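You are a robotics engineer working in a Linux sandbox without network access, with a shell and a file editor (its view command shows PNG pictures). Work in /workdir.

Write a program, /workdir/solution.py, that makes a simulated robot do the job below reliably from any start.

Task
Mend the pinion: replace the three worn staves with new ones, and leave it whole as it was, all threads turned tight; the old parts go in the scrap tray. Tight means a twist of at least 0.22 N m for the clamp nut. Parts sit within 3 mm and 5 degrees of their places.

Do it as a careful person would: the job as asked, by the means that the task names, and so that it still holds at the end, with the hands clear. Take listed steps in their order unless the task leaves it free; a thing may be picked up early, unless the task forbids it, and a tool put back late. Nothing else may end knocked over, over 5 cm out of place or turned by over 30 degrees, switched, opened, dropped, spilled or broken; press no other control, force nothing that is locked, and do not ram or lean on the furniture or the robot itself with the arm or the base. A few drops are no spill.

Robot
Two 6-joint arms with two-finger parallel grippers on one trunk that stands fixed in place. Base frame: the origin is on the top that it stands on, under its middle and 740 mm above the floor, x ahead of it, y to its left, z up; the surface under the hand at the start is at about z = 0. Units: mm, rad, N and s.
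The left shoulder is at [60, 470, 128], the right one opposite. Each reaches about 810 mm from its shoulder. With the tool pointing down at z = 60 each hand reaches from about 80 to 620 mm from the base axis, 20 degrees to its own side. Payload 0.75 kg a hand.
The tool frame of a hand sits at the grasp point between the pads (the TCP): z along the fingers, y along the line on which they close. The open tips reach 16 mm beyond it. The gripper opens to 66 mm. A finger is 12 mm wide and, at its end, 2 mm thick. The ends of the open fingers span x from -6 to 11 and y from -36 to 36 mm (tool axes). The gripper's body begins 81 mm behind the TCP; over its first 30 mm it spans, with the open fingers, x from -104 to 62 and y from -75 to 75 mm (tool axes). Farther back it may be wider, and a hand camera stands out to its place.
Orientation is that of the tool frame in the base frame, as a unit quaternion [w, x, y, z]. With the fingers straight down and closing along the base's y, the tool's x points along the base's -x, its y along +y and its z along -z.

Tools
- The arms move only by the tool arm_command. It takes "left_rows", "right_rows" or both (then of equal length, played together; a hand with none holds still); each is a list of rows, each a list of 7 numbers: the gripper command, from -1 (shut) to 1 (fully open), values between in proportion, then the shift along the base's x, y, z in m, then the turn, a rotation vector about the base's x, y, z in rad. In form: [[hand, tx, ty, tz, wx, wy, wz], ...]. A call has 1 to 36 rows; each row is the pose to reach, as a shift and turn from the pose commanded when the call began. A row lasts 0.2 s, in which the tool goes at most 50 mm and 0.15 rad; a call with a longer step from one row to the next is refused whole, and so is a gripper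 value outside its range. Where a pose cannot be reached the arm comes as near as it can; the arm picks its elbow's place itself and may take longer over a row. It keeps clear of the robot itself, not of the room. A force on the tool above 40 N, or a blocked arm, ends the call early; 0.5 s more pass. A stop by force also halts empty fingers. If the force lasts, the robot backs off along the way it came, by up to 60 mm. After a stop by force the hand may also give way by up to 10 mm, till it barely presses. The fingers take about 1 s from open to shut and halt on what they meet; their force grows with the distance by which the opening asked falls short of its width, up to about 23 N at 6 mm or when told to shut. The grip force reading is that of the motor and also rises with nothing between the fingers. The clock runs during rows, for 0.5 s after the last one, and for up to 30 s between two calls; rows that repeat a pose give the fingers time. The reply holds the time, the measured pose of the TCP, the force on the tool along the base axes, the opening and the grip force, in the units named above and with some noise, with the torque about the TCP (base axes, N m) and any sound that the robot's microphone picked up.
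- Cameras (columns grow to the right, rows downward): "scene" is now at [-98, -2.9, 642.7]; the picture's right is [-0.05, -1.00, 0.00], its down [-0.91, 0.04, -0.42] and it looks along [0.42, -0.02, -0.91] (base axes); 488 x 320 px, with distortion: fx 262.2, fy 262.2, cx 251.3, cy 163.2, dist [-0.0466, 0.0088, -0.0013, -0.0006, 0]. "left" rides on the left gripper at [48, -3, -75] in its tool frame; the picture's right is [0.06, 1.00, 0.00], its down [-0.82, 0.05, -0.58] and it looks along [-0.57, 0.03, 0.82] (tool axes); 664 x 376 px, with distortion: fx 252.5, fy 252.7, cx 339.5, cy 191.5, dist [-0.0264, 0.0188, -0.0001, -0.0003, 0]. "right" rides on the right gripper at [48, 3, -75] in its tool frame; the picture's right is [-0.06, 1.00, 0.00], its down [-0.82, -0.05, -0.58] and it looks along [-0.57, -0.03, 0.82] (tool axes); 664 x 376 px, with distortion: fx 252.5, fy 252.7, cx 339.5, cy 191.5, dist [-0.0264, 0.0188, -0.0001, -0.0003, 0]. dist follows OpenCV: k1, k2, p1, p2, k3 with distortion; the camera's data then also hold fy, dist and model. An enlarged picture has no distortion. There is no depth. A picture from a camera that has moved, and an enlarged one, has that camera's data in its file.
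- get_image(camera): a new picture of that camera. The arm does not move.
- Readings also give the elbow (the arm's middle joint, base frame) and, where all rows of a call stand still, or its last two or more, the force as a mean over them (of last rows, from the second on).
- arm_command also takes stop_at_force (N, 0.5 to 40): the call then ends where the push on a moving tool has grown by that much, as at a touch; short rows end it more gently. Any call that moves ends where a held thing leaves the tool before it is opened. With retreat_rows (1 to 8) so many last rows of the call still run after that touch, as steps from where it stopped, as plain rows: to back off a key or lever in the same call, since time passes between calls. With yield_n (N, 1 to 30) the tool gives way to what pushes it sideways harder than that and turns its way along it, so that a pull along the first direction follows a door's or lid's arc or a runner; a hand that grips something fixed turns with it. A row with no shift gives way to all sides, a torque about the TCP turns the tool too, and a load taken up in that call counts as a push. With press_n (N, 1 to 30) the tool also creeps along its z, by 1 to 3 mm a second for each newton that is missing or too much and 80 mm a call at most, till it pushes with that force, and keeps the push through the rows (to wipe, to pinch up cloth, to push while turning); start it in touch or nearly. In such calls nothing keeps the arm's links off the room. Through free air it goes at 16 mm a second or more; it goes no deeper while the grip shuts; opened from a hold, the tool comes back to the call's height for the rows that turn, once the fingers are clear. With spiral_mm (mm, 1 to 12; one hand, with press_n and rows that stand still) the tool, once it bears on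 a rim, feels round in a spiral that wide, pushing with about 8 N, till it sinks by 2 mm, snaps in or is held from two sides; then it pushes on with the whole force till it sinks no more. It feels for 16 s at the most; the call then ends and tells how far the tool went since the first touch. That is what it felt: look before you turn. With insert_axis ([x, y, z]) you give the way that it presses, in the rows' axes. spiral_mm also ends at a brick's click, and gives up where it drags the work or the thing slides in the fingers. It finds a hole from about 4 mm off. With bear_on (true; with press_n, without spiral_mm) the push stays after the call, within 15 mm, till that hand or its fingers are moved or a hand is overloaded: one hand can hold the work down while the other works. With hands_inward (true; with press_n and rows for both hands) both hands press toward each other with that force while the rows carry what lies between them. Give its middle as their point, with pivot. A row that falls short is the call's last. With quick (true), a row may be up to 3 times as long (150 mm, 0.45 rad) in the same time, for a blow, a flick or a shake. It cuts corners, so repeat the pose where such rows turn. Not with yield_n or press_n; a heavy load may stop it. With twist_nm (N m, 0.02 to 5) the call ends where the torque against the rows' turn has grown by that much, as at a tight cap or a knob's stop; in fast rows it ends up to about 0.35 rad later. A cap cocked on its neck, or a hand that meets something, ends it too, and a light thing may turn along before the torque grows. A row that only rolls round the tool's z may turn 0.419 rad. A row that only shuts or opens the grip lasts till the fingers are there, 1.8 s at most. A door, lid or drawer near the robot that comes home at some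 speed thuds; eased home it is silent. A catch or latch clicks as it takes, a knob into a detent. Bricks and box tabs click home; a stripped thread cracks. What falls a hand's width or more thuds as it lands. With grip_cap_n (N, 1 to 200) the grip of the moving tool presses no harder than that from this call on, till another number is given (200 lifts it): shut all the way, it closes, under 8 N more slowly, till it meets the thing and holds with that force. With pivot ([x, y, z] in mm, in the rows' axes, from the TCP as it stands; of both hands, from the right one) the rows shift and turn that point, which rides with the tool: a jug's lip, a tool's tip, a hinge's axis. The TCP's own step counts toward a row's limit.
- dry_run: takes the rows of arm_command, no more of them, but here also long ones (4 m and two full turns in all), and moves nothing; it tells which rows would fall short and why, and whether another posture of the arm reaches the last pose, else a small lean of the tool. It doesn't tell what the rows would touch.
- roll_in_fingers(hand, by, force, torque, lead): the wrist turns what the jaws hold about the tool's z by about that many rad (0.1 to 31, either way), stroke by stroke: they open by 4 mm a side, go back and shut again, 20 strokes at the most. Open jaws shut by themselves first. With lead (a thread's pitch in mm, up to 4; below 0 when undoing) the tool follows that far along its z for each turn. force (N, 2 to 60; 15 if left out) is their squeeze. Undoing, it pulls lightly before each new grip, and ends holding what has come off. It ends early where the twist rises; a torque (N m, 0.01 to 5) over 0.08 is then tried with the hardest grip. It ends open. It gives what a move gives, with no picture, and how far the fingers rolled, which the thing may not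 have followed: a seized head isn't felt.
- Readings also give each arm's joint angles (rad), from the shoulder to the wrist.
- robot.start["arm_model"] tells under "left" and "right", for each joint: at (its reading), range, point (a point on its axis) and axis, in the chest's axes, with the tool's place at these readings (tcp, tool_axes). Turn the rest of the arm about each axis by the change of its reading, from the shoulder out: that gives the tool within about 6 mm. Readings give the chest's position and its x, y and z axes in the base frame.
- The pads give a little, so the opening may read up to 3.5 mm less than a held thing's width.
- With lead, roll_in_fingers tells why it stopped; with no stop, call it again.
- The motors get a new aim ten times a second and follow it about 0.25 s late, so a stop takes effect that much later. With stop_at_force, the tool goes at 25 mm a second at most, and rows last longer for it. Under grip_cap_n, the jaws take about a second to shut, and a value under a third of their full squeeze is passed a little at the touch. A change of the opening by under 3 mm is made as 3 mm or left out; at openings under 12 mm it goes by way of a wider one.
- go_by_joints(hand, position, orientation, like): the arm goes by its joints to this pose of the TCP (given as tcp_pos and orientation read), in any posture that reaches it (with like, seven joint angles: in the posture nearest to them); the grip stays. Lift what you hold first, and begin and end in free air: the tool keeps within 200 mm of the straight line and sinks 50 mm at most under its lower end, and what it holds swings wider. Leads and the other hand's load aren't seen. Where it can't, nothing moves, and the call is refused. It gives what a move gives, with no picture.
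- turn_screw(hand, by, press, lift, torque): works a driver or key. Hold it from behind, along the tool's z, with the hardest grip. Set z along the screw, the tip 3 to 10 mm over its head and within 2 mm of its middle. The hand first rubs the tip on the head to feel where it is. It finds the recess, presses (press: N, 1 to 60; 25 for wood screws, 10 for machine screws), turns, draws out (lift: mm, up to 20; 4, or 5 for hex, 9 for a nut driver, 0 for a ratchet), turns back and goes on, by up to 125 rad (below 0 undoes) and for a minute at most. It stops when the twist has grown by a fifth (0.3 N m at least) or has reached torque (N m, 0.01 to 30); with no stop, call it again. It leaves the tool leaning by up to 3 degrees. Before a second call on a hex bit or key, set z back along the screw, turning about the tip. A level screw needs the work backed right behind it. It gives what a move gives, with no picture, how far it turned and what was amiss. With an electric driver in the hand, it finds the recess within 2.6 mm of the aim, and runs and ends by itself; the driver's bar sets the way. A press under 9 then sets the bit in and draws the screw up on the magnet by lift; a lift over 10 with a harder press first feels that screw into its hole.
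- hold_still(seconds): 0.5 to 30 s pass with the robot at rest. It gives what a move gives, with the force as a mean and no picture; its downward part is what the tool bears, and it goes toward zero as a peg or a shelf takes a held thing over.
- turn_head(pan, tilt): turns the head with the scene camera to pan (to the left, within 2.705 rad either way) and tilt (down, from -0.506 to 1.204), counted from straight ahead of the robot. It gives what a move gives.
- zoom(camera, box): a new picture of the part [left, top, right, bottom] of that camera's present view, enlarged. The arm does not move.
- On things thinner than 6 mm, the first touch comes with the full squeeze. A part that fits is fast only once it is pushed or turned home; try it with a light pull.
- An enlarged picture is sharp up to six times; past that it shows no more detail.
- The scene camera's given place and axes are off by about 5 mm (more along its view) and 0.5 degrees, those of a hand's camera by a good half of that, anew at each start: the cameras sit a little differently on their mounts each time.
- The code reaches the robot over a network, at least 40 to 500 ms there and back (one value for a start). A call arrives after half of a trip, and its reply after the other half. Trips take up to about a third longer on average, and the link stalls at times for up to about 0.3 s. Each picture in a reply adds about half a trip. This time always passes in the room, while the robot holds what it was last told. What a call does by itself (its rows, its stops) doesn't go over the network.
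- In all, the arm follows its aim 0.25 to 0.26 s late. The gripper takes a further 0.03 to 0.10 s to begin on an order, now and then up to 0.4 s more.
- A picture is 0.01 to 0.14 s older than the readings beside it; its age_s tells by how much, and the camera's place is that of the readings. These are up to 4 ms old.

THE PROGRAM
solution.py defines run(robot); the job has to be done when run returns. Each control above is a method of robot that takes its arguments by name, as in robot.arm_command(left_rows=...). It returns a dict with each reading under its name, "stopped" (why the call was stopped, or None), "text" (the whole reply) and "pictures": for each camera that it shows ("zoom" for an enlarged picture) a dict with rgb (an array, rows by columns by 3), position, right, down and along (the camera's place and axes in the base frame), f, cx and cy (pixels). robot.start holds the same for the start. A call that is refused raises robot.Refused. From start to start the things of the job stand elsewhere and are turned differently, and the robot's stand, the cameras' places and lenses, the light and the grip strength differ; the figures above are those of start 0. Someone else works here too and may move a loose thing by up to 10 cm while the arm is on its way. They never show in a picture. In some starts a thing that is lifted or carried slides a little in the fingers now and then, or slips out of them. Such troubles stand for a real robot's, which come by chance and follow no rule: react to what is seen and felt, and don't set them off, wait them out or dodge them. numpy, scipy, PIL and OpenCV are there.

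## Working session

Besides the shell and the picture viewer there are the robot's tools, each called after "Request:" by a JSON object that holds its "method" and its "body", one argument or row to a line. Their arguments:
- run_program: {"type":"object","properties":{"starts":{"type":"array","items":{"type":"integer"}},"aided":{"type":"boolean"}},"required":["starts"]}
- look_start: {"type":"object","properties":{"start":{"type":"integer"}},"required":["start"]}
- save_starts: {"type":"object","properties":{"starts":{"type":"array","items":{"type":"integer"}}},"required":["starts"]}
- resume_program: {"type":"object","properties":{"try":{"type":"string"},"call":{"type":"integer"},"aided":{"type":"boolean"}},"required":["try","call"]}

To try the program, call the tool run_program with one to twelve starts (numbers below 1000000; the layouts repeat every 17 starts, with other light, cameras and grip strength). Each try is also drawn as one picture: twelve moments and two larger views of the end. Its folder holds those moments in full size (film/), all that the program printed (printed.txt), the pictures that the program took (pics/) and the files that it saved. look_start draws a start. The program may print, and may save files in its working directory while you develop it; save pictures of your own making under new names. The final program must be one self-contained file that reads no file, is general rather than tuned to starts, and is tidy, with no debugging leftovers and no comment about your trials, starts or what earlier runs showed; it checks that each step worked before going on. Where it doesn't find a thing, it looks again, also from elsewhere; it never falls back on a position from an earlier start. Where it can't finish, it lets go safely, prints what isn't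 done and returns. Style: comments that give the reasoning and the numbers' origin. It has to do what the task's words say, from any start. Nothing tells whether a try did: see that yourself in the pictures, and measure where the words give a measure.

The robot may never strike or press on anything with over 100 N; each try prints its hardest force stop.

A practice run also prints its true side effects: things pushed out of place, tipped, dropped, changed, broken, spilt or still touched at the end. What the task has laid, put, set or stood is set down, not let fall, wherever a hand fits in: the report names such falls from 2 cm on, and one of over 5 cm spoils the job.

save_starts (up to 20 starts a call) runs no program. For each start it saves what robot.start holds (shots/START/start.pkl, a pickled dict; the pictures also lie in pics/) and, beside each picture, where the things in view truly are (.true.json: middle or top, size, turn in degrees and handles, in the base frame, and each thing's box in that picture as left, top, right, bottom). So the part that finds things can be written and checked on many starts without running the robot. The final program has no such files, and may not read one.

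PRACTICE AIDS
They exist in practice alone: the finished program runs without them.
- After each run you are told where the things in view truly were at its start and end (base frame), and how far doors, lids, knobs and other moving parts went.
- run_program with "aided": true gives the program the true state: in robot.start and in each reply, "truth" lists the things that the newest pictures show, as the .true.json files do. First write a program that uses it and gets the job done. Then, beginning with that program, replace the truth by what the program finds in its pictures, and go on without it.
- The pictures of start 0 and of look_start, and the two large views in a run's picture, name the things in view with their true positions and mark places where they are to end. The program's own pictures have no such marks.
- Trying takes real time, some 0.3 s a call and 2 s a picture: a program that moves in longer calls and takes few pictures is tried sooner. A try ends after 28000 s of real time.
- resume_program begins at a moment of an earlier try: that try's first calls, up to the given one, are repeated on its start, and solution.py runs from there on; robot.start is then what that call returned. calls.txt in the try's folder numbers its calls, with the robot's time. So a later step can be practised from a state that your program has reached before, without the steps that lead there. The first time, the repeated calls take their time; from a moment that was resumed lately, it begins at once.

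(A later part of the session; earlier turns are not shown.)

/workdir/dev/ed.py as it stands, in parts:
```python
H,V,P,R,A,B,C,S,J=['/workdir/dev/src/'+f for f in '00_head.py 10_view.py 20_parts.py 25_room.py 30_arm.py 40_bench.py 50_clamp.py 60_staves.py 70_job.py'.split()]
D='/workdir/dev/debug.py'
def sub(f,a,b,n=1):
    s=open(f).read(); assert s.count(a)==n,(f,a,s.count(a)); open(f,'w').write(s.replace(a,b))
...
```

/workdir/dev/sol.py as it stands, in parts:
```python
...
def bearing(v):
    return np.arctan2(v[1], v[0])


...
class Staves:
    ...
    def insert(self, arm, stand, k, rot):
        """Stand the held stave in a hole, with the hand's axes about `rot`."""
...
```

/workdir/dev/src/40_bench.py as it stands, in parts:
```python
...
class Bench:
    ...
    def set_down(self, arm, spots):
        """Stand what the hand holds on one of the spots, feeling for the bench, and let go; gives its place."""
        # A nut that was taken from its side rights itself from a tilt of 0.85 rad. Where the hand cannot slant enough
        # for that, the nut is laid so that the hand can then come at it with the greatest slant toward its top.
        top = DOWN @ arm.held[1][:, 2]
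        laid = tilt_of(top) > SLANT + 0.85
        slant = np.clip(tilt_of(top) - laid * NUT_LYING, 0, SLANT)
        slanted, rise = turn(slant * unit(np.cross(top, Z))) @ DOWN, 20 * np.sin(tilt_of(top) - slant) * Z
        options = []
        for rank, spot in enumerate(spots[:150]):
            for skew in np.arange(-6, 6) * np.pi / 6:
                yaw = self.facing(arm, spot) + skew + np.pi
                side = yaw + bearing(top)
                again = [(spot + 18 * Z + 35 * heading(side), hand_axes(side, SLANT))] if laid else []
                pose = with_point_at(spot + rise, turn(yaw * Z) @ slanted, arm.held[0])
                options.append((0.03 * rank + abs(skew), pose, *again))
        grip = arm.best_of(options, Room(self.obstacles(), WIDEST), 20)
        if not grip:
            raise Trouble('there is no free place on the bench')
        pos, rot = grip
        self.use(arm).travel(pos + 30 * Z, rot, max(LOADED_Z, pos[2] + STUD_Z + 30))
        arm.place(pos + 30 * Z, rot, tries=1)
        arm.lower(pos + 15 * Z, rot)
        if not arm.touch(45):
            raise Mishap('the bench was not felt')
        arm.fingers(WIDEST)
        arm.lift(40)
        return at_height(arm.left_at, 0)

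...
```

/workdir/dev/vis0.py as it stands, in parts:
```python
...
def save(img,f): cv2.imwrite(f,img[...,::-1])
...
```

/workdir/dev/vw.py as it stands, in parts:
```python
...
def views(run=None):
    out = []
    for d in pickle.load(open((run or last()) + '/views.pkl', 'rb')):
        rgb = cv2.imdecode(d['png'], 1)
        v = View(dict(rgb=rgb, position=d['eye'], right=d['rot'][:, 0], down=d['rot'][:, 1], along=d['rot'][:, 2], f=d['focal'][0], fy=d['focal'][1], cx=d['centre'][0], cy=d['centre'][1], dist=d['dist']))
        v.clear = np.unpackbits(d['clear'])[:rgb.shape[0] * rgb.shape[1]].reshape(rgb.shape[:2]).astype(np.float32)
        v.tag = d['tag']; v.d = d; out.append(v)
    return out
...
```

```bash
cd /workdir && cat > /tmp/e.py <<'EOF'
import sys; sys.path.insert(0,'/workdir/dev')
from ed import *
sub(B, '''                side = yaw + bearing(top)
''', '''                side = yaw + bearing(top)       # the next grip is reckoned 35 mm farther out, as the nut may roll
''')
EOF
python3 /tmp/e.py && python3 dev/build.py dev/y15.py && sed -n '/def set_down/,/if not grip/p' dev/src/40_bench.py && sed -n '/def best_of/,/return best/p' dev/src/30_arm.py; awk 'length>120' dev/src/*.py
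```

```text
    def set_down(self, arm, spots):
        """Stand what the hand holds on one of the spots, feeling for the bench, and let go; gives its place."""
        # A nut that was taken from its side rights itself from a tilt of 0.85 rad. Where the hand cannot slant enough
        # for that, the nut is laid so that the hand can then come at it with the greatest slant toward its top.
        top = DOWN @ arm.held[1][:, 2]
        laid = tilt_of(top) > SLANT + 0.85
        slant = np.clip(tilt_of(top) - laid * NUT_LYING, 0, SLANT)
        slanted, rise = turn(slant * unit(np.cross(top, Z))) @ DOWN, 20 * np.sin(tilt_of(top) - slant) * Z
        options = []
        for rank, spot in enumerate(spots[:150]):
            for skew in np.arange(-6, 6) * np.pi / 6:
                yaw = self.facing(arm, spot) + skew + np.pi
                side = yaw + bearing(top)       # the next grip is reckoned 35 mm farther out, as the nut may roll
                again = [(spot + 18 * Z + 35 * heading(side), hand_axes(side, SLANT))] if laid else []
                pose = with_point_at(spot + rise, turn(yaw * Z) @ slanted, arm.held[0])
                options.append((0.03 * rank + abs(skew), pose, *again))
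        grip = arm.best_of(options, Room(self.obstacles(), WIDEST), 20)
        if not grip:
    def best_of(self, options, room, enough=2.5):
        """Of the (cost, pose, poses to follow ...) the best pose: in reach, cheap, and with room up to `enough`."""
        best, most = None, -np.inf
        for cost, *poses in sorted(options, key=lambda option: option[0]):
            if 2.5 - cost < most:       # enough room is worth 2.5
                break
            space = min(room.at(*pose) for pose in poses)
            worth = 2.5 * min(space / enough, 1) - cost
            if space > -0.5 and worth > most and all(self.reaches(*pose) for pose in poses):
                above = [self.solve(pos + 35 * Z, rot, spare=0.1) for pos, rot in poses]    # it comes down from there
                # With its elbow bent under 0.8 rad the arm sets the hand less surely.
                worth -= max(np.inf if joints is None else 6 * max(0.0, 0.8 - joints[2]) for joints in above)
                if worth > most:
                    best, most = poses[0], worth
        return best
```

Request:
{"method": "run_program", "body": {
  "starts": [0,9,4,1,12,6,8,13]
}}

```text
start 0: the program ran to its end; ended at 1156 s after 434 calls; force stops 0; side effects: lp nut was dropped, not set down; picture: runs/051_start0/film.png
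truly, at the start (base frame, mm): pale stave middle [298.0, 333.0, 54.0], turned -94.0 degrees; pale stave middle [230.0, 75.0, 76.0], turned -90.0 degrees; pale stave middle [294.0, 273.0, 54.0], turned -94.0 degrees; pale stave middle [160.0, 75.0, 76.0], turned -90.0 degrees; pale stave middle [290.0, 213.0, 54.0], turned -94.0 degrees; pale stave middle [160.0, 5.0, 76.0], turned -90.0 degrees; top disc middle [195.0, 40.0, 133.0], turned -90.0 degrees; clamp nut middle [195.0, 40.0, 165.0], turned -90.0 degrees; worn stave middle [145.0, 40.0, 76.0], turned -90.0 degrees; scrap top [234.0, -188.0, 4.0], turned -118.0 degrees; stave rack middle [294.0, 273.0, 8.0], turned -94.0 degrees; lantern leaflet middle [459.0, -210.0, 133.0], turned -90.0 degrees; scrap tray middle [234.0, -188.0, 18.0], turned -118.0 degrees
truly, at the end (base frame, mm): pale stave middle [195.0, -10.0, 76.0], turned -90.0 degrees; pale stave middle [298.0, 333.0, 54.0], turned -94.0 degrees; pale stave middle [245.0, 40.0, 76.0], turned -90.0 degrees; pale stave middle [230.0, 75.0, 76.0], turned -90.0 degrees; pale stave middle [294.0, 273.0, 54.0], turned -94.0 degrees; pale stave middle [160.0, 75.0, 76.0], turned -90.0 degrees; pale stave middle [290.0, 213.0, 54.0], turned -94.0 degrees; pale stave middle [160.0, 5.0, 76.0], turned -90.0 degrees; top disc middle [195.0, 40.0, 133.0], turned -90.0 degrees; clamp nut middle [118.0, 246.0, 13.0], turned -127.0 degrees; worn stave middle [230.0, 5.0, 76.0], turned -90.0 degrees; worn stave middle [145.0, 40.0, 76.0], turned -90.0 degrees; scrap top [234.0, -188.0, 4.0], turned -118.0 degrees; stave rack middle [294.0, 273.0, 8.0], turned -94.0 degrees; lantern leaflet middle [460.0, -210.0, 133.0], turned -90.0 degrees; scrap tray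 middle [234.0, -188.0, 18.0], turned -118.0 degrees
n n n n n held

start 9: the program ran to its end; ended at 1338 s after 500 calls; force stops 0; side effects: lp nut was dropped, not set down; picture: runs/051_start9/film.png
truly, at the start (base frame, mm): pale stave middle [295.0, -60.0, 76.0], turned -90.0 degrees; pale stave middle [228.0, 289.0, 54.0], turned -114.0 degrees; pale stave middle [330.0, 25.0, 76.0], turned -90.0 degrees; pale stave middle [204.0, 234.0, 54.0], turned -114.0 degrees; pale stave middle [260.0, 25.0, 76.0], turned -90.0 degrees; pale stave middle [179.0, 179.0, 54.0], turned -114.0 degrees; pale stave middle [260.0, -45.0, 76.0], turned -90.0 degrees; top disc middle [295.0, -10.0, 133.0], turned -90.0 degrees; clamp nut middle [295.0, -10.0, 165.0], turned -90.0 degrees; worn stave middle [330.0, -45.0, 76.0], turned -90.0 degrees; worn stave middle [295.0, 40.0, 76.0], turned -90.0 degrees; worn stave middle [245.0, -10.0, 76.0], turned -90.0 degrees; scrap top [257.0, -291.0, 4.0], turned -88.0 degrees; stave rack middle [204.0, 234.0, 8.0], turned -114.0 degrees; scrap tray middle [257.0, -291.0, 18.0], turned -88.0 degrees; lantern leaflet middle [582.0, -183.0, 133.0], turned -88.0 degrees
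truly, at the end (base frame, mm): pale stave middle [295.0, -60.0, 76.0], turned -90.0 degrees; pale stave middle [228.0, 289.0, 54.0], turned -114.0 degrees; pale stave middle [330.0, 25.0, 76.0], turned -90.0 degrees; pale stave middle [204.0, 234.0, 54.0], turned -114.0 degrees; pale stave middle [260.0, 25.0, 76.0], turned -90.0 degrees; pale stave middle [179.0, 179.0, 54.0], turned -114.0 degrees; pale stave middle [260.0, -45.0, 76.0], turned -90.0 degrees; top disc middle [295.0, -10.0, 133.0], turned -90.0 degrees; clamp nut middle [70.0, -181.0, 13.0], turned 136.0 degrees; worn stave middle [330.0, -45.0, 76.0], turned -90.0 degrees; worn stave middle [295.0, 40.0, 76.0], turned -90.0 degrees; worn stave middle [245.0, -10.0, 76.0], turned -90.0 degrees; scrap top [256.0, -297.0, 4.0], turned -89.0 degrees; scrap tray middle [256.0, -297.0, 18.0], turned -89.0 degrees; stave rack middle [204.0, 234.0, 8.0], turned -114.0 degrees; lantern leaflet middle [582.0, -183.0, 133.0], turned -88.0 degrees
n n n n n held

start 4: the program ran to its end; ended at 1570 s after 570 calls; force stops 0; side effects: lp nut was dropped, not set down; picture: runs/051_start4/film.png
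truly, at the start (base frame, mm): pale stave middle [245.0, -10.0, 76.0], turned -90.0 degrees; pale stave middle [375.0, 271.0, 54.0], turned -59.0 degrees; pale stave middle [280.0, 75.0, 76.0], turned -90.0 degrees; pale stave middle [407.0, 220.0, 54.0], turned -59.0 degrees; pale stave middle [210.0, 75.0, 76.0], turned -90.0 degrees; pale stave middle [438.0, 168.0, 54.0], turned -59.0 degrees; pale stave middle [210.0, 5.0, 76.0], turned -90.0 degrees; top disc middle [245.0, 40.0, 133.0], turned -90.0 degrees; clamp nut middle [245.0, 40.0, 165.0], turned -90.0 degrees; worn stave middle [280.0, 5.0, 76.0], turned -90.0 degrees; worn stave middle [245.0, 90.0, 76.0], turned -90.0 degrees; worn stave middle [195.0, 40.0, 76.0], turned -90.0 degrees; scrap top [289.0, -172.0, 4.0], turned -59.0 degrees; scrap tray middle [289.0, -172.0, 18.0], turned -59.0 degrees; stave rack middle [407.0, 220.0, 8.0], turned -59.0 degrees; lantern leaflet middle [536.0, -228.0, 133.0], turned -100.0 degrees
truly, at the end (base frame, mm): pale stave middle [245.0, -10.0, 76.0], turned -90.0 degrees; pale stave middle [375.0, 271.0, 54.0], turned -59.0 degrees; pale stave middle [295.0, 40.0, 76.0], turned -90.0 degrees; pale stave middle [280.0, 75.0, 76.0], turned -90.0 degrees; pale stave middle [407.0, 220.0, 54.0], turned -59.0 degrees; pale stave middle [210.0, 75.0, 76.0], turned -90.0 degrees; pale stave middle [438.0, 168.0, 54.0], turned -59.0 degrees; pale stave middle [210.0, 5.0, 76.0], turned -90.0 degrees; top disc middle [245.0, 40.0, 133.0], turned -90.0 degrees; clamp nut middle [115.0, 220.0, 13.0], turned -128.0 degrees; worn stave middle [280.0, 5.0, 76.0], turned -90.0 degrees; worn stave middle [245.0, 90.0, 76.0], turned -90.0 degrees; worn stave middle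 [195.0, 40.0, 76.0], turned -90.0 degrees; scrap top [289.0, -172.0, 4.0], turned -59.0 degrees; lantern leaflet middle [536.0, -228.0, 133.0], turned -100.0 degrees; scrap tray middle [289.0, -172.0, 18.0], turned -59.0 degrees
n n n n n held

start 1: the program ran to its end; ended at 1144 s after 445 calls; force stops 0; side effects: lp nut was dropped, not set down; picture: runs/051_start1/film.png
truly, at the start (base frame, mm): pale stave middle [245.0, -60.0, 76.0], turned -90.0 degrees; pale stave middle [402.0, 280.0, 54.0], turned -108.0 degrees; pale stave middle [280.0, 25.0, 76.0], turned -90.0 degrees; pale stave middle [384.0, 223.0, 54.0], turned -108.0 degrees; pale stave middle [210.0, 25.0, 76.0], turned -90.0 degrees; pale stave middle [365.0, 166.0, 54.0], turned -108.0 degrees; pale stave middle [210.0, -45.0, 76.0], turned -90.0 degrees; top disc middle [245.0, -10.0, 133.0], turned -90.0 degrees; clamp nut middle [245.0, -10.0, 165.0], turned -90.0 degrees; worn stave middle [280.0, -45.0, 76.0], turned -90.0 degrees; worn stave middle [245.0, 40.0, 76.0], turned -90.0 degrees; worn stave middle [195.0, -10.0, 76.0], turned -90.0 degrees; scrap top [218.0, -265.0, 4.0], turned -106.0 degrees; scrap tray middle [218.0, -265.0, 18.0], turned -106.0 degrees; stave rack middle [384.0, 223.0, 8.0], turned -108.0 degrees; lantern leaflet middle [510.0, -273.0, 133.0], turned -101.0 degrees
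truly, at the end (base frame, mm): pale stave middle [245.0, -60.0, 76.0], turned -90.0 degrees; pale stave middle [402.0, 280.0, 54.0], turned -108.0 degrees; pale stave middle [295.0, -10.0, 76.0], turned -90.0 degrees; pale stave middle [280.0, 25.0, 76.0], turned -90.0 degrees; pale stave middle [384.0, 223.0, 54.0], turned -108.0 degrees; pale stave middle [210.0, 25.0, 76.0], turned -90.0 degrees; pale stave middle [365.0, 166.0, 54.0], turned -108.0 degrees; pale stave middle [210.0, -45.0, 76.0], turned -90.0 degrees; top disc middle [245.0, -10.0, 133.0], turned -90.0 degrees; clamp nut middle [43.0, -193.0, 13.0], turned -36.0 degrees; worn stave middle [280.0, -45.0, 76.0], turned -90.0 degrees; worn stave middle [245.0, 40.0, 76.0], turned -90.0 degrees; worn stave middle [195.0, -10.0, 76.0], turned -90.0 degrees; scrap top [218.0, -265.0, 4.0], turned -106.0 degrees; lantern leaflet middle [510.0, -273.0, 133.0], turned -101.0 degrees; scrap tray middle [218.0, -265.0, 18.0], turned -106.0 degrees
n n n n n held

start 12: the program ran to its end; ended at 1461 s after 533 calls; force stops 0; side effects: lp nut was dropped, not set down; picture: runs/051_start12/film.png
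truly, at the start (base frame, mm): pale stave middle [295.0, -10.0, 76.0], turned -90.0 degrees; pale stave middle [224.0, 347.0, 54.0], turned -81.0 degrees; pale stave middle [330.0, 75.0, 76.0], turned -90.0 degrees; pale stave middle [233.0, 288.0, 54.0], turned -81.0 degrees; pale stave middle [260.0, 75.0, 76.0], turned -90.0 degrees; pale stave middle [242.0, 229.0, 54.0], turned -81.0 degrees; pale stave middle [260.0, 5.0, 76.0], turned -90.0 degrees; top disc middle [295.0, 40.0, 133.0], turned -90.0 degrees; clamp nut middle [295.0, 40.0, 165.0], turned -90.0 degrees; worn stave middle [330.0, 5.0, 76.0], turned -90.0 degrees; worn stave middle [295.0, 90.0, 76.0], turned -90.0 degrees; worn stave middle [245.0, 40.0, 76.0], turned -90.0 degrees; scrap top [275.0, -242.0, 4.0], turned -61.0 degrees; stave rack middle [233.0, 288.0, 8.0], turned -81.0 degrees; scrap tray middle [275.0, -242.0, 18.0], turned -61.0 degrees; lantern leaflet middle [551.0, -229.0, 133.0], turned -90.0 degrees
truly, at the end (base frame, mm): pale stave middle [295.0, -10.0, 76.0], turned -90.0 degrees; pale stave middle [224.0, 347.0, 54.0], turned -81.0 degrees; pale stave middle [345.0, 40.0, 76.0], turned -90.0 degrees; pale stave middle [330.0, 75.0, 76.0], turned -90.0 degrees; pale stave middle [233.0, 288.0, 54.0], turned -81.0 degrees; pale stave middle [260.0, 75.0, 76.0], turned -90.0 degrees; pale stave middle [242.0, 229.0, 54.0], turned -81.0 degrees; pale stave middle [260.0, 5.0, 76.0], turned -90.0 degrees; top disc middle [295.0, 40.0, 133.0], turned -90.0 degrees; clamp nut middle [124.0, 167.0, 9.0], turned -147.0 degrees; worn stave middle [330.0, 5.0, 76.0], turned -90.0 degrees; worn stave middle [245.0, 40.0, 76.0], turned -90.0 degrees; scrap top [275.0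, -242.0, 4.0], turned -61.0 degrees; stave rack middle [233.0, 288.0, 8.0], turned -81.0 degrees; scrap tray middle [275.0, -242.0, 18.0], turned -61.0 degrees; lantern leaflet middle [551.0, -229.0, 133.0], turned -90.0 degrees
n n n n NUT the nut was not found

start 6: the program ran to its end; ended at 1231 s after 411 calls; force stops 0; side effects: lp nut was dropped, not set down; picture: runs/051_start6/film.png
truly, at the start (base frame, mm): pale stave middle [114.0, 330.0, 54.0], turned -68.0 degrees; pale stave middle [230.0, 75.0, 76.0], turned -90.0 degrees; pale stave middle [137.0, 274.0, 54.0], turned -68.0 degrees; pale stave middle [160.0, 75.0, 76.0], turned -90.0 degrees; pale stave middle [160.0, 219.0, 54.0], turned -68.0 degrees; pale stave middle [160.0, 5.0, 76.0], turned -90.0 degrees; top disc middle [195.0, 40.0, 133.0], turned -90.0 degrees; clamp nut middle [195.0, 40.0, 165.0], turned -90.0 degrees; worn stave middle [230.0, 5.0, 76.0], turned -90.0 degrees; worn stave middle [145.0, 40.0, 76.0], turned -90.0 degrees; scrap top [213.0, -235.0, 4.0], turned -75.0 degrees; stave rack middle [137.0, 274.0, 8.0], turned -68.0 degrees; scrap tray middle [213.0, -235.0, 18.0], turned -75.0 degrees; lantern leaflet middle [453.0, -101.0, 133.0], turned -91.0 degrees
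truly, at the end (base frame, mm): pale stave middle [195.0, -10.0, 76.0], turned -90.0 degrees; pale stave middle [114.0, 330.0, 54.0], turned -67.0 degrees; pale stave middle [245.0, 40.0, 76.0], turned -90.0 degrees; pale stave middle [230.0, 75.0, 76.0], turned -90.0 degrees; pale stave middle [137.0, 275.0, 54.0], turned -67.0 degrees; pale stave middle [160.0, 75.0, 76.0], turned -90.0 degrees; pale stave middle [160.0, 219.0, 54.0], turned -67.0 degrees; pale stave middle [160.0, 5.0, 76.0], turned -90.0 degrees; top disc middle [195.0, 40.0, 133.0], turned -90.0 degrees; clamp nut middle [129.0, 179.0, 9.0], turned -24.0 degrees; worn stave middle [230.0, 5.0, 76.0], turned -90.0 degrees; worn stave middle [195.0, 90.0, 76.0], turned -90.0 degrees; worn stave middle [145.0, 40.0, 76.0], turned -90.0 degrees; scrap top [213.0, -235.0, 4.0], turned -75.0 degrees; scrap tray middle [213.0, -235.0, 18.0], turned -75.0 degrees; stave rack middle [137.0, 275.0, 8.0], turned -67.0 degrees
n n n NUT the hand finds no room at the nut

start 8: the program ran to its end; ended at 1332 s after 465 calls; force stops 0; side effects: lp nut was dropped, not set down; picture: runs/051_start8/film.png
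truly, at the start (base frame, mm): pale stave middle [133.0, 230.0, 54.0], turned -89.0 degrees; pale stave middle [280.0, 75.0, 76.0], turned -90.0 degrees; pale stave middle [134.0, 170.0, 54.0], turned -89.0 degrees; pale stave middle [210.0, 75.0, 76.0], turned -90.0 degrees; pale stave middle [135.0, 110.0, 54.0], turned -89.0 degrees; pale stave middle [210.0, 5.0, 76.0], turned -90.0 degrees; top disc middle [245.0, 40.0, 133.0], turned -90.0 degrees; clamp nut middle [245.0, 40.0, 165.0], turned -90.0 degrees; worn stave middle [280.0, 5.0, 76.0], turned -90.0 degrees; worn stave middle [245.0, 90.0, 76.0], turned -90.0 degrees; worn stave middle [195.0, 40.0, 76.0], turned -90.0 degrees; scrap top [221.0, -259.0, 4.0], turned -113.0 degrees; stave rack middle [134.0, 170.0, 8.0], turned -89.0 degrees; scrap tray middle [221.0, -259.0, 18.0], turned -113.0 degrees
truly, at the end (base frame, mm): pale stave middle [245.0, -10.0, 76.0], turned -90.0 degrees; pale stave middle [133.0, 230.0, 54.0], turned -89.0 degrees; pale stave middle [295.0, 40.0, 76.0], turned -90.0 degrees; pale stave middle [280.0, 75.0, 76.0], turned -90.0 degrees; pale stave middle [134.0, 170.0, 54.0], turned -89.0 degrees; pale stave middle [210.0, 75.0, 76.0], turned -90.0 degrees; pale stave middle [135.0, 110.0, 54.0], turned -89.0 degrees; pale stave middle [210.0, 5.0, 76.0], turned -90.0 degrees; top disc middle [245.0, 40.0, 133.0], turned -90.0 degrees; clamp nut middle [366.0, 224.0, 13.0], turned -93.0 degrees; worn stave middle [280.0, 5.0, 76.0], turned -90.0 degrees; worn stave middle [245.0, 90.0, 76.0], turned -90.0 degrees; worn stave middle [195.0, 40.0, 76.0], turned -90.0 degrees; scrap top [221.0, -259.0, 4.0], turned -113.0 degrees; scrap tray middle [221.0, -259.0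, 18.0], turned -113.0 degrees; lantern leaflet middle [533.0, -158.0, 133.0], turned -80.0 degrees
n n n n n held

start 13: the program ran to its end; ended at 1396 s after 465 calls; force stops 0; side effects: none; picture: runs/051_start13/film.png
truly, at the start (base frame, mm): pale stave middle [384.0, 325.0, 54.0], turned -118.0 degrees; pale stave middle [355.0, 272.0, 54.0], turned -118.0 degrees; pale stave middle [160.0, 75.0, 76.0], turned -90.0 degrees; pale stave middle [326.0, 219.0, 54.0], turned -118.0 degrees; pale stave middle [160.0, 5.0, 76.0], turned -90.0 degrees; top disc middle [195.0, 40.0, 133.0], turned -90.0 degrees; clamp nut middle [195.0, 40.0, 165.0], turned -90.0 degrees; worn stave middle [145.0, 40.0, 76.0], turned -90.0 degrees; scrap top [265.0, -191.0, 4.0], turned -59.0 degrees; stave rack middle [355.0, 272.0, 8.0], turned -118.0 degrees; scrap tray middle [265.0, -191.0, 18.0], turned -59.0 degrees; lantern leaflet middle [482.0, -146.0, 133.0], turned -91.0 degrees
truly, at the end (base frame, mm): pale stave middle [195.0, -10.0, 76.0], turned -90.0 degrees; pale stave middle [384.0, 325.0, 54.0], turned -118.0 degrees; pale stave middle [245.0, 40.0, 76.0], turned -90.0 degrees; pale stave middle [355.0, 272.0, 54.0], turned -118.0 degrees; pale stave middle [160.0, 75.0, 76.0], turned -90.0 degrees; pale stave middle [326.0, 219.0, 54.0], turned -118.0 degrees; pale stave middle [160.0, 5.0, 76.0], turned -90.0 degrees; top disc middle [195.0, 40.0, 133.0], turned -90.0 degrees; clamp nut middle [391.0, 80.0, 9.0], turned -125.0 degrees; worn stave middle [230.0, 5.0, 76.0], turned -90.0 degrees; worn stave middle [145.0, 40.0, 76.0], turned -90.0 degrees; scrap top [265.0, -191.0, 4.0], turned -59.0 degrees; stave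 rack middle [355.0, 272.0, 8.0], turned -118.0 degrees; scrap tray middle [265.0, -191.0, 18.0], turned -59.0 degrees; lantern leaflet middle [482.0, -146.0, 133.0], turned -91.0 degrees
n n NUT the nut was not found
```

```bash
cd /workdir && for s in 12 13 6; do echo "--- $s"; n=$(grep -n SLIP runs/051_start$s/say.txt | tail -1 | cut -d: -f1); sed -n "$n,\$p" runs/051_start$s/say.txt | grep -v "share 0.[0123]\|LEAFLET\|come_clear" | cut -c1-170 | head -24; done
```

```text
--- 12
[357 928s] !! SLIP nut 252 [103. 210. 228.]
[360 933s] == nut_off real 670
[360 933s] CHECKPOINT nut_off
[361 937s]   l.travel (1) look_down pos [113.4 194.8  67.5] lag [ 0.3 -1.4  1.2] w 66.00 tz -0.03 
[362 937s] FIT see_nut<find_nut [115.95 178.58   5.05] moved [ 11.36 -24.86  -6.95] [ -3.66   1.91 169.05] share 0.47 n 117
[363 945s]   l.travel (1) look_down pos [ 73.2 227.1 221.3] lag [-2.  -1.3  0. ] w 66.00 tz 0.05 
[365 950s]   l.travel (1) use pos [290.4 399.4 322.1] lag [ 0.4 -0.6  2.1] w 66.00 tz 0.04 
[367 956s]   l.travel (1) look_down pos [ 97.6 199.8 221.3] lag [-1.4 -0.1 -0. ] w 66.00 tz 0.04 
[369 960s]   l.travel (1) look_down pos [242.8 286.2  67. ] lag [ 0.5 -0.5  0.7] w 66.00 tz -0.06 
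[371 970s]   l.travel (1) look_down pos [233.9 285.2  67.1] lag [-0.4 -1.3  0.8] w 66.00 tz -0.01 
[373 980s]   l.travel (1) use pos [288.  400.8 320.2] lag [-2.   0.8  0.2] w 66.00 tz -0.07 
[376 988s]   l.travel (1) look_down pos [ 77.  182.5 223.6] lag [-0.2 -2.   2.3] w 66.00 tz 0.04 
[378 992s]   l.travel (1) use pos [289.2 400.2 321.4] lag [-0.8  0.2  1.4] w 66.00 tz -0.10 
[383 1002s]   l.travel (1) look_down pos [247.9  74.1 344.2] lag [ 0.7 -4.4 -2. ] w 66.00 tz -0.01 
[385 1006s]   l.travel (1) look_down pos [365.7  66.2 221.1] lag [2.  0.5 1.7] w 66.00 tz -0.08 
[387 1009s]   l.travel (1) look_down pos [287.2 159.1 223.7] lag [-1.3 -1.2  2.4] w 66.00 tz 0.07 
[389 1015s]   l.travel (1) look_down pos [234.9 226.5  68.8] lag [-0.8 -1.6  2.5] w 66.00 tz -0.02 
[391 1024s]   l.travel (1) look_down pos [238.2 230.6  67.2] lag [-0.6  1.1  0.8] w 66.00 tz 0.06 
[393 1032s]   l.travel (1) look_down pos [161.7 128.9 221.8] lag [-2.1  0.2  0.5] w 66.00 tz 0.04 
[395 1035s]   l.travel (1) look_down pos [240.6  64.5 224.3] lag [-0.2 -0.   2. ] w 66.00 tz -0.05 
[397 1044s]   l.travel (1) look_down pos [248.6  17.6 223.8] lag [-0.8 -0.8  1.4] w 66.00 tz -0.03 
[399 1054s]   l.travel (1) look_down pos [166.3  -2.7 220.6] lag [-2.1 -2.8 -0.7] w 66.00 tz 0.06 
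[401 1058s]   l.travel (1) look_down pos [284.1 -15.5 212.4] lag [ 1.5 -0.3 -1.5] w 66.00 tz -0.07 
[403 1063s]   l.travel (1) look_down pos [185.3 294.7 222.9] lag [-2.5 -1.   1.6] w 66.00 tz 0.04 
--- 13
[292 805s] !! SLIP nut 173 [354. 110. 228.]
[295 811s] == nut_off real 567
[295 811s] CHECKPOINT nut_off
[296 817s]   l.travel (1) look_down pos [362.9 110.3  67.8] lag [-0.8  0.1  0.6] w 66.00 tz -0.01 
[298 827s]   l.travel (1) look_down pos [317.7 119.6 222.8] lag [-0.   0.3  0.6] w 66.00 tz -0.03 
[300 833s]   l.travel (1) look_down pos [343.3 231.1  68.8] lag [1.5 0.1 1.7] w 66.00 tz -0.05 
[302 843s]   l.travel (1) look_down pos [341.9 230.1  68.8] lag [ 1.1 -1.4  1.6] w 66.00 tz 0.02 
[304 853s]   l.travel (1) use pos [289.7 398.5 323.1] lag [-0.3 -1.5  3.1] w 66.00 tz 0.06 
[312 869s]   l.travel (1) look_down pos [163.6  69.3 350. ] lag [1.1 1.3 0.6] w 66.00 tz -0.08 
[314 874s]   l.travel (1) look_down pos [278.3  56.9 224.9] lag [0.2 2.5 2.8] w 66.00 tz -0.09 
[316 877s]   l.travel (1) look_down pos [196.7 159.7 223.7] lag [-0.2 -0.3  1.6] w 66.00 tz 0.06 
[318 881s]   l.travel (1) look_down pos [146.6 105.5 222.2] lag [ 0.1  0.8 -1. ] w 66.00 tz -0.03 
[321 895s]   l.travel (2) look_down pos [161.6 144.1 115.2] lag [-2.1  0.8  1.4] w 66.00 tz -0.12 
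[324 909s]   l.travel (2) look_down pos [ 77.6 132.9 223.4] lag [0.7 1.  1.2] w 66.00 tz -0.02 
[327 919s]   l.travel (2) look_down pos [152.  -26.3 223.1] lag [-1.2 -0.3  0.9] w 66.00 tz 0.06 
[329 927s]   l.travel (1) look_down pos [203.6 -34.2 219.1] lag [-0.3 -0.5 -0.9] w 66.00 tz 0.00 
[331 932s]   l.travel (1) look_down pos [312.1 264.2 223. ] lag [-1.7  0.9  0.9] w 66.00 tz -0.02 
[333 938s]   l.travel (1) look_down pos [ 232.4 -105.1  200.6] lag [-1.  -0.4  0.1] w 66.00 tz 0.01 
[335 943s]   l.travel (1) look_down pos [ 276.2 -225.8   83.5] lag [ 1.1  1.  -1.5] w 66.00 tz -0.07 
[337 953s]   l.travel (1) look_down pos [ 266.1 -235.5   90.6] lag [-0.7 -0.  -0.5] w 66.00 tz 0.04 
[338 953s] !! Trouble the nut was not found find_nut<nut_off
[342 970s]   l.travel (1) look_down pos [364.4 111.6  67.6] lag [0.6 1.4 0.4] w 66.00 tz -0.01 
[344 980s]   l.travel (1) look_down pos [319.  118.8 223.6] lag [ 1.3 -0.5  1.4] w 66.00 tz -0.02 
[346 986s]   l.travel (1) look_down pos [341.4 231.1  66.9] lag [-0.3  0.1 -0.2] w 66.00 tz 0.05 
--- 6
[366 1086s] !! SLIP nut 147 [ 89. 140. 227.]
[369 1092s] == nut_off real 808
[369 1092s] CHECKPOINT nut_off
[370 1100s]   l.travel (1) look_down pos [ 97.  142.7  70.2] lag [-2.1 -0.   1.5] w 65.90 tz 0.02 
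[372 1109s]   l.travel (1) look_down pos [ 63.9 179.2 224.7] lag [0.8 2.3 0.9] w 65.90 tz -0.06 
[374 1115s]   l.travel (1) look_down pos [123.2 175.3  68.3] lag [-0.7  3.6 -0.5] w 65.90 tz 0.05 
[375 1115s] FIT see_nut<spot_nut [128.21 175.44   8.4 ] moved [ 8.51  5.55 -3.6 ] [  0.62   0.94 156.72] share 0.72 n 192
[375 1115s] FIT see_nut<spot_nut [126.04 162.79   6.63] moved [ 6.33 -7.1  -5.37] [-0.03 -2.79  9.07] share 0.44 n 115
[376 1125s]   l.travel (1) use pos [290.5 405.5 319.9] lag [ 0.5  5.5 -0.1] w 65.90 tz -0.01 
[377 1125s] SPOTS 397 [array([328., 240.,   0.])]
[378 1125s] SPOTS 253 [array([ 16., 216.,   0.])]
[379 1133s]   l.travel (1) look_down pos [132.4 179.9  71. ] lag [0.1 2.4 2.2] w 65.90 tz 0.01 
[380 1133s] FIT see_nut<find_nut [127.89 175.19   8.7 ] moved [-0.32 -0.26 -3.3 ] [  0.08   0.86 157.  ] share 0.73 n 204
[380 1133s] GRIP pick_up<<genexpr> left None
[380 1133s] GRIP pick_up<<genexpr> left None
[380 1133s] GRIP drag_nut<_g left None
[380 1133s] GRIP drag_nut<_g left None
[380 1133s] GRIP drag_nut<_g left None
[380 1133s] GRIP drag_nut<_g left None
[380 1133s] GRIP drag_nut<_g left None
[380 1133s] GRIP drag_nut<_g left None
[380 1133s] GRIP drag_nut<_g left None
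[380 1133s] GRIP drag_nut<_g left None
[380 1133s] GRIP drag_nut<_g left None
```

```bash
cd /workdir && python3 dev/vw.py runs/051_start13 2 1.0 299 305 | tail -1; cp pics/m.png pics/m13.png; python3 dev/vw.py runs/051_start12 2 1.0 364 377 | tail -1; cp pics/m.png pics/m12.png; sed -n '/def brass/,/^$/p;/def nut_stamp/,/^$/p;/def is_brass/,/^$/p;/def match/,/^$/p;/def unlike_wood/,/^$/p' dev/src/*.py
```

```text
[('overview', 305)]
    def unlike_wood(self):
        """0 for the bench, rising to 1 for what is grey or green. Red over green doesn't change in a shadow."""
        redness = self.logs[..., 0] - self.logs[..., 1]
        wood = np.percentile(redness[self.known], 65)       # most of any view is bench, and that is the reddest
        return np.clip((wood - redness - 0.05) / 0.25, 0, 1)

    def brass(self):
        """Up to 1 for what has more green over blue than all around it, as brass has by 0.4."""
        yellow = cv2.GaussianBlur(self.logs[..., 1] - self.logs[..., 2], (0, 0), 3 / self.step)
        return np.clip((yellow - ndimage.median_filter(yellow, int(75 / self.step))) / 0.35, 0, 1)

    def match(self, feature, stamp, size, angles, count=1):
        """The best places for a stamp, as (score, place, angle).

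def nut_stamp(x, y):
    return (np.hypot(x, y) < 15) * 1.0 - (np.abs(np.hypot(x, y) - 40) < 10)

def is_brass(view, pos, rot):
    """Whether a nut with this pose shows as brass, with 0.4 more green over blue than wood. The bare hub doesn't."""
    own, around = (np.log(colours[:, 1] / colours[:, 2])
                   for colours in (view.colours(pos + ring(5 * Z, 13) @ rot.T), view.soft[view.clear > 0.5]))
    return len(own) > 0 and np.median(own) > np.median(around) + 0.2
Traceback (most recent call last):
  File "/workdir/dev/vw.py", line 39, in <module>
    sheet([show(v, v.d.get('pts'), float(sys.argv[3])) for v in V], int(sys.argv[2])); print([(v.tag, v.d['call']) for v in V])
    ~~~~~^^^^^^^^^^^^^^^^^^^^^^^^^^^^^^^^^^^^^^^^^^^^^^^^^^^^^^^^^^^^^^^^^^^^^^^^^^^^
  File "/workdir/dev/vw.py", line 26, in sheet
    H = max(i.shape[0] for i in ims); W = max(i.shape[1] for i in ims); rows = -(-len(ims) // cols)
ValueError: max() iterable argument is empty
```

View /workdir/pics/m13.png

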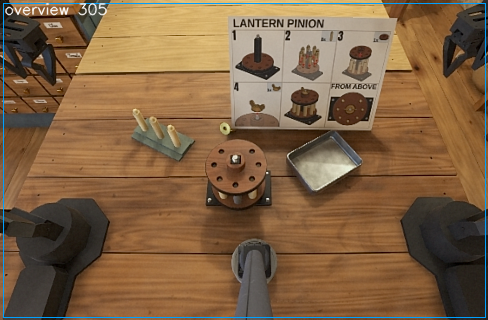

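View /workdir/pics/m12.png

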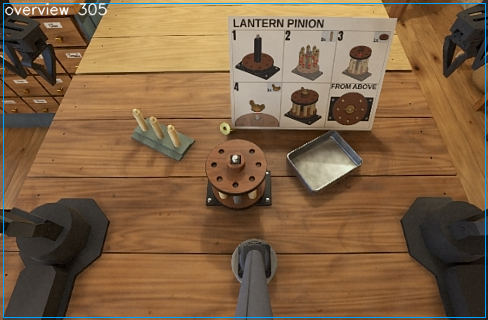

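```bash
cd /workdir && ls runs/051_start12/pics | tail -90 | head -20; python3 - <<'EOF'
import sys; sys.path.insert(0,'/workdir/dev')
import vw
print([(v.tag, v.d['call']) for v in vw.views('runs/051_start12') if 355 < v.d['call'] < 400])
EOF
sed -n '/def match/,/return found/p' dev/src/10_view.py | head -40; sed -n '/def hide/,/^$/p' dev/src/10_view.py
```

```text
484_left.json
484_left.png
487_scene.json
487_scene.png
489_scene.json
489_scene.png
491_left.json
491_left.png
493_left.json
493_left.png
495_left.json
495_left.png
497_zoom.json
497_zoom.png
499_zoom.json
499_zoom.png
501_left.json
501_left.png
503_zoom.json
503_zoom.png
[('see_nut', 362), ('overview', 366), ('see_nut', 370), ('see_nut', 372), ('overview', 375), ('overview', 380), ('overview', 382), ('see_nut', 390), ('see_nut', 392), ('see_nut', 396), ('see_nut', 398)]
    def match(self, feature, stamp, size, angles, count=1):
        """The best places for a stamp, as (score, place, angle).

        stamp(x, y) is above 0 on the thing and below 0 around it; the score is the feature's mean on it less 1.5
        times that around it, so that a corner of something larger scores low. Unknown cells count a little against.
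        """
        cells = np.arange(-int(size / self.step), int(size / self.step) + 1) * self.step
        known = self.known.astype(np.float32)
        scores = []
        for angle in angles:
            c, s = np.cos(angle), np.sin(angle)
            pattern = stamp(c * cells[:, None] + s * cells, c * cells - s * cells[:, None])
            means = []
            for part, unknown in ((pattern > 0, 0.0), (pattern < 0, 0.6)):
                kernel = (part / part.sum()).astype(np.float32)
                total, share = (cv2.filter2D(image, -1, kernel, borderType=cv2.BORDER_CONSTANT)
                                for image in (feature.astype(np.float32) * known, known))
                means.append((total + 0.1 * unknown) / (share + 0.1))
            scores.append(means[0] - 1.5 * means[1])
        best, which = np.max(scores, 0), np.argmax(scores, 0)
        peaks = np.argwhere(best == ndimage.maximum_filter(best, int(size / self.step)))
        peaks = sorted(map(tuple, peaks), key=lambda cell: -best[cell])[:count]
        return [(best[cell], self.points[cell], angles[which[cell]]) for cell in peaks]


def block(length, width, border):
    """The stamp of an oblong thing."""
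    def stamp(x, y):
        outside = np.maximum(np.abs(x) - length / 2, np.abs(y) - width / 2)
        return (outside < 0) * 1.0 - ((outside > 2) & (outside < border))
    return stamp
    def hide(self, points, margin=2.0):
        """Mark the convex body with these corners, grown by `margin` pixels, as in the way."""
        if np.all((points - self.eye) @ self.rot[:, 2] > 0):
            hull = cv2.convexHull(np.clip(self.pixels(points), -2e4, 2e4).astype(np.int32))
            cv2.fillConvexPoly(self.clear, hull, 0)
            cv2.polylines(self.clear, [hull], True, 0, int(2 * margin))

    def hides(self, points, eye):
        height = points @ self.planes[:, :3].T + self.planes[:, 3] + 0.2      # 0.2 spares its own edges
        rate = (eye - points) @ self.planes[:, :3].T + 1e-9
        crossing = -height / rate
        return np.where(rate < 0, crossing, 0).max(1).clip(0) < np.where(rate > 0, crossing, 1).min(1)
```

```bash
cd /workdir && ls runs/051_start12/pics | grep "^36\|^37" | grep png; python3 - <<'EOF'
from PIL import Image
import glob
fs = [sorted(glob.glob(f'/workdir/runs/051_start12/pics/{n}_*.png')) for n in (362,364,366,368,375,377)]
fs = [f[0] for f in fs if f]; print(fs)
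W,H=664,376
s = Image.new('RGB',(2*W,3*H))
for i,f in enumerate(fs): 
    im=Image.open(f); im.thumbnail((W,H)); s.paste(im,((i%2)*W,(i//2)*H))
s.save('/workdir/pics/m.png')
EOF
```

```text
365_zoom.png
368_scene.png
369_scene.png
372_zoom.png
['/workdir/runs/051_start12/pics/368_scene.png']
```

View /workdir/pics/m.png

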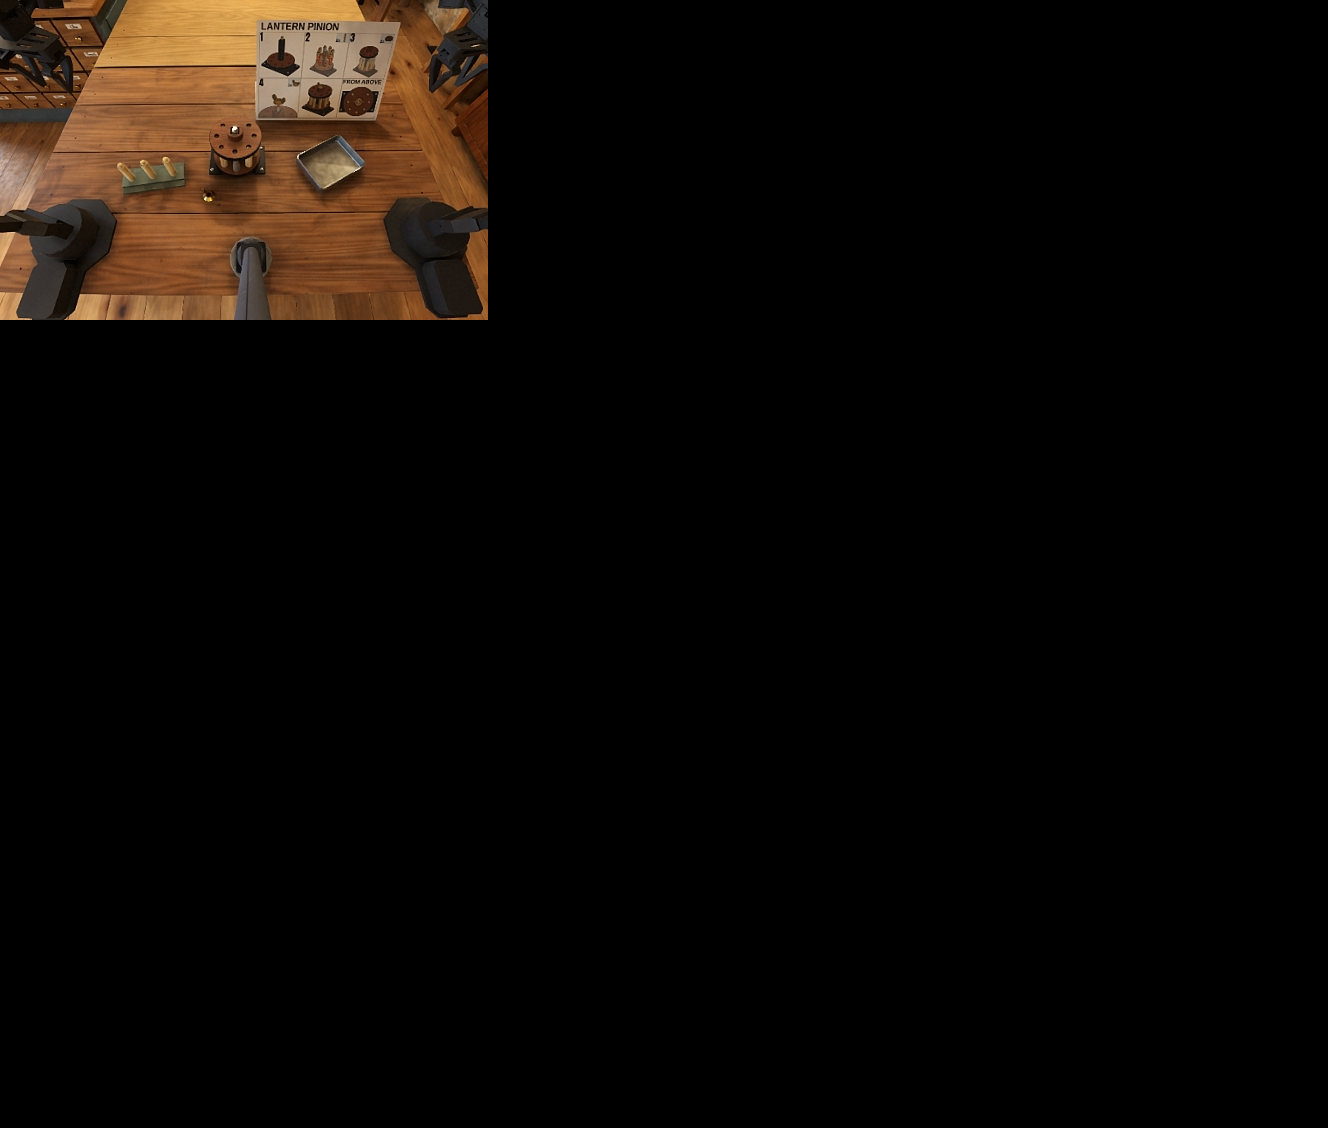

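```bash
cd /workdir && ls runs/051_start12/pics | grep png | tail -100 | tr '\n' ' '
```

```text
188_scene.png 189_scene.png 191_zoom.png 214_zoom.png 228_zoom.png 231_scene.png 232_scene.png 234_zoom.png 260_zoom.png 270_scene.png 271_scene.png 293_zoom.png 307_zoom.png 310_left.png 314_zoom.png 317_scene.png 318_scene.png 321_zoom.png 349_zoom.png 365_zoom.png 368_scene.png 369_scene.png 372_zoom.png 398_zoom.png 412_zoom.png 414_left.png 416_scene.png 418_left.png 420_zoom.png 422_zoom.png 425_scene.png 427_left.png 430_scene.png 432_scene.png 434_left.png 436_left.png 438_left.png 440_zoom.png 442_zoom.png 444_left.png 446_zoom.png 448_zoom.png 451_left.png 453_left.png 455_left.png 457_zoom.png 459_zoom.png 462_left.png 464_zoom.png 466_zoom.png 472_zoom.png 474_left.png 477_scene.png 479_left.png 482_scene.png 484_left.png 487_scene.png 489_scene.png 491_left.png 493_left.png 495_left.png 497_zoom.png 499_zoom.png 501_left.png 503_zoom.png 505_zoom.png 507_left.png 510_left.png 512_left.png 514_zoom.png 516_zoom.png 519_left.png 521_zoom.png 523_zoom.png 528_zoom.png 531_left.png 534_scene.png 536_left.png 538_zoom.png 540_zoom.png 543_scene.png 545_left.png 548_scene.png 550_scene.png 552_left.png 554_left.png 556_left.png 558_zoom.png 560_zoom.png 562_left.png 564_zoom.png 566_zoom.png 568_left.png 570_left.png 572_left.png 575_zoom.png 577_zoom.png 580_left.png 582_zoom.png 584_zoom.png 
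```

```bash
cd /workdir && python3 - <<'EOF'
from PIL import Image
fs = [f'/workdir/runs/051_start12/pics/{n}.png' for n in ('412_zoom','414_left','418_left','427_left')]
W,H=664,376
s = Image.new('RGB',(2*W,2*H))
for i,f in enumerate(fs): 
    im=Image.open(f); im.thumbnail((W,H)); s.paste(im,((i%2)*W,(i//2)*H))
s.save('/workdir/pics/m.png')
EOF
```

```text
(no output)
```

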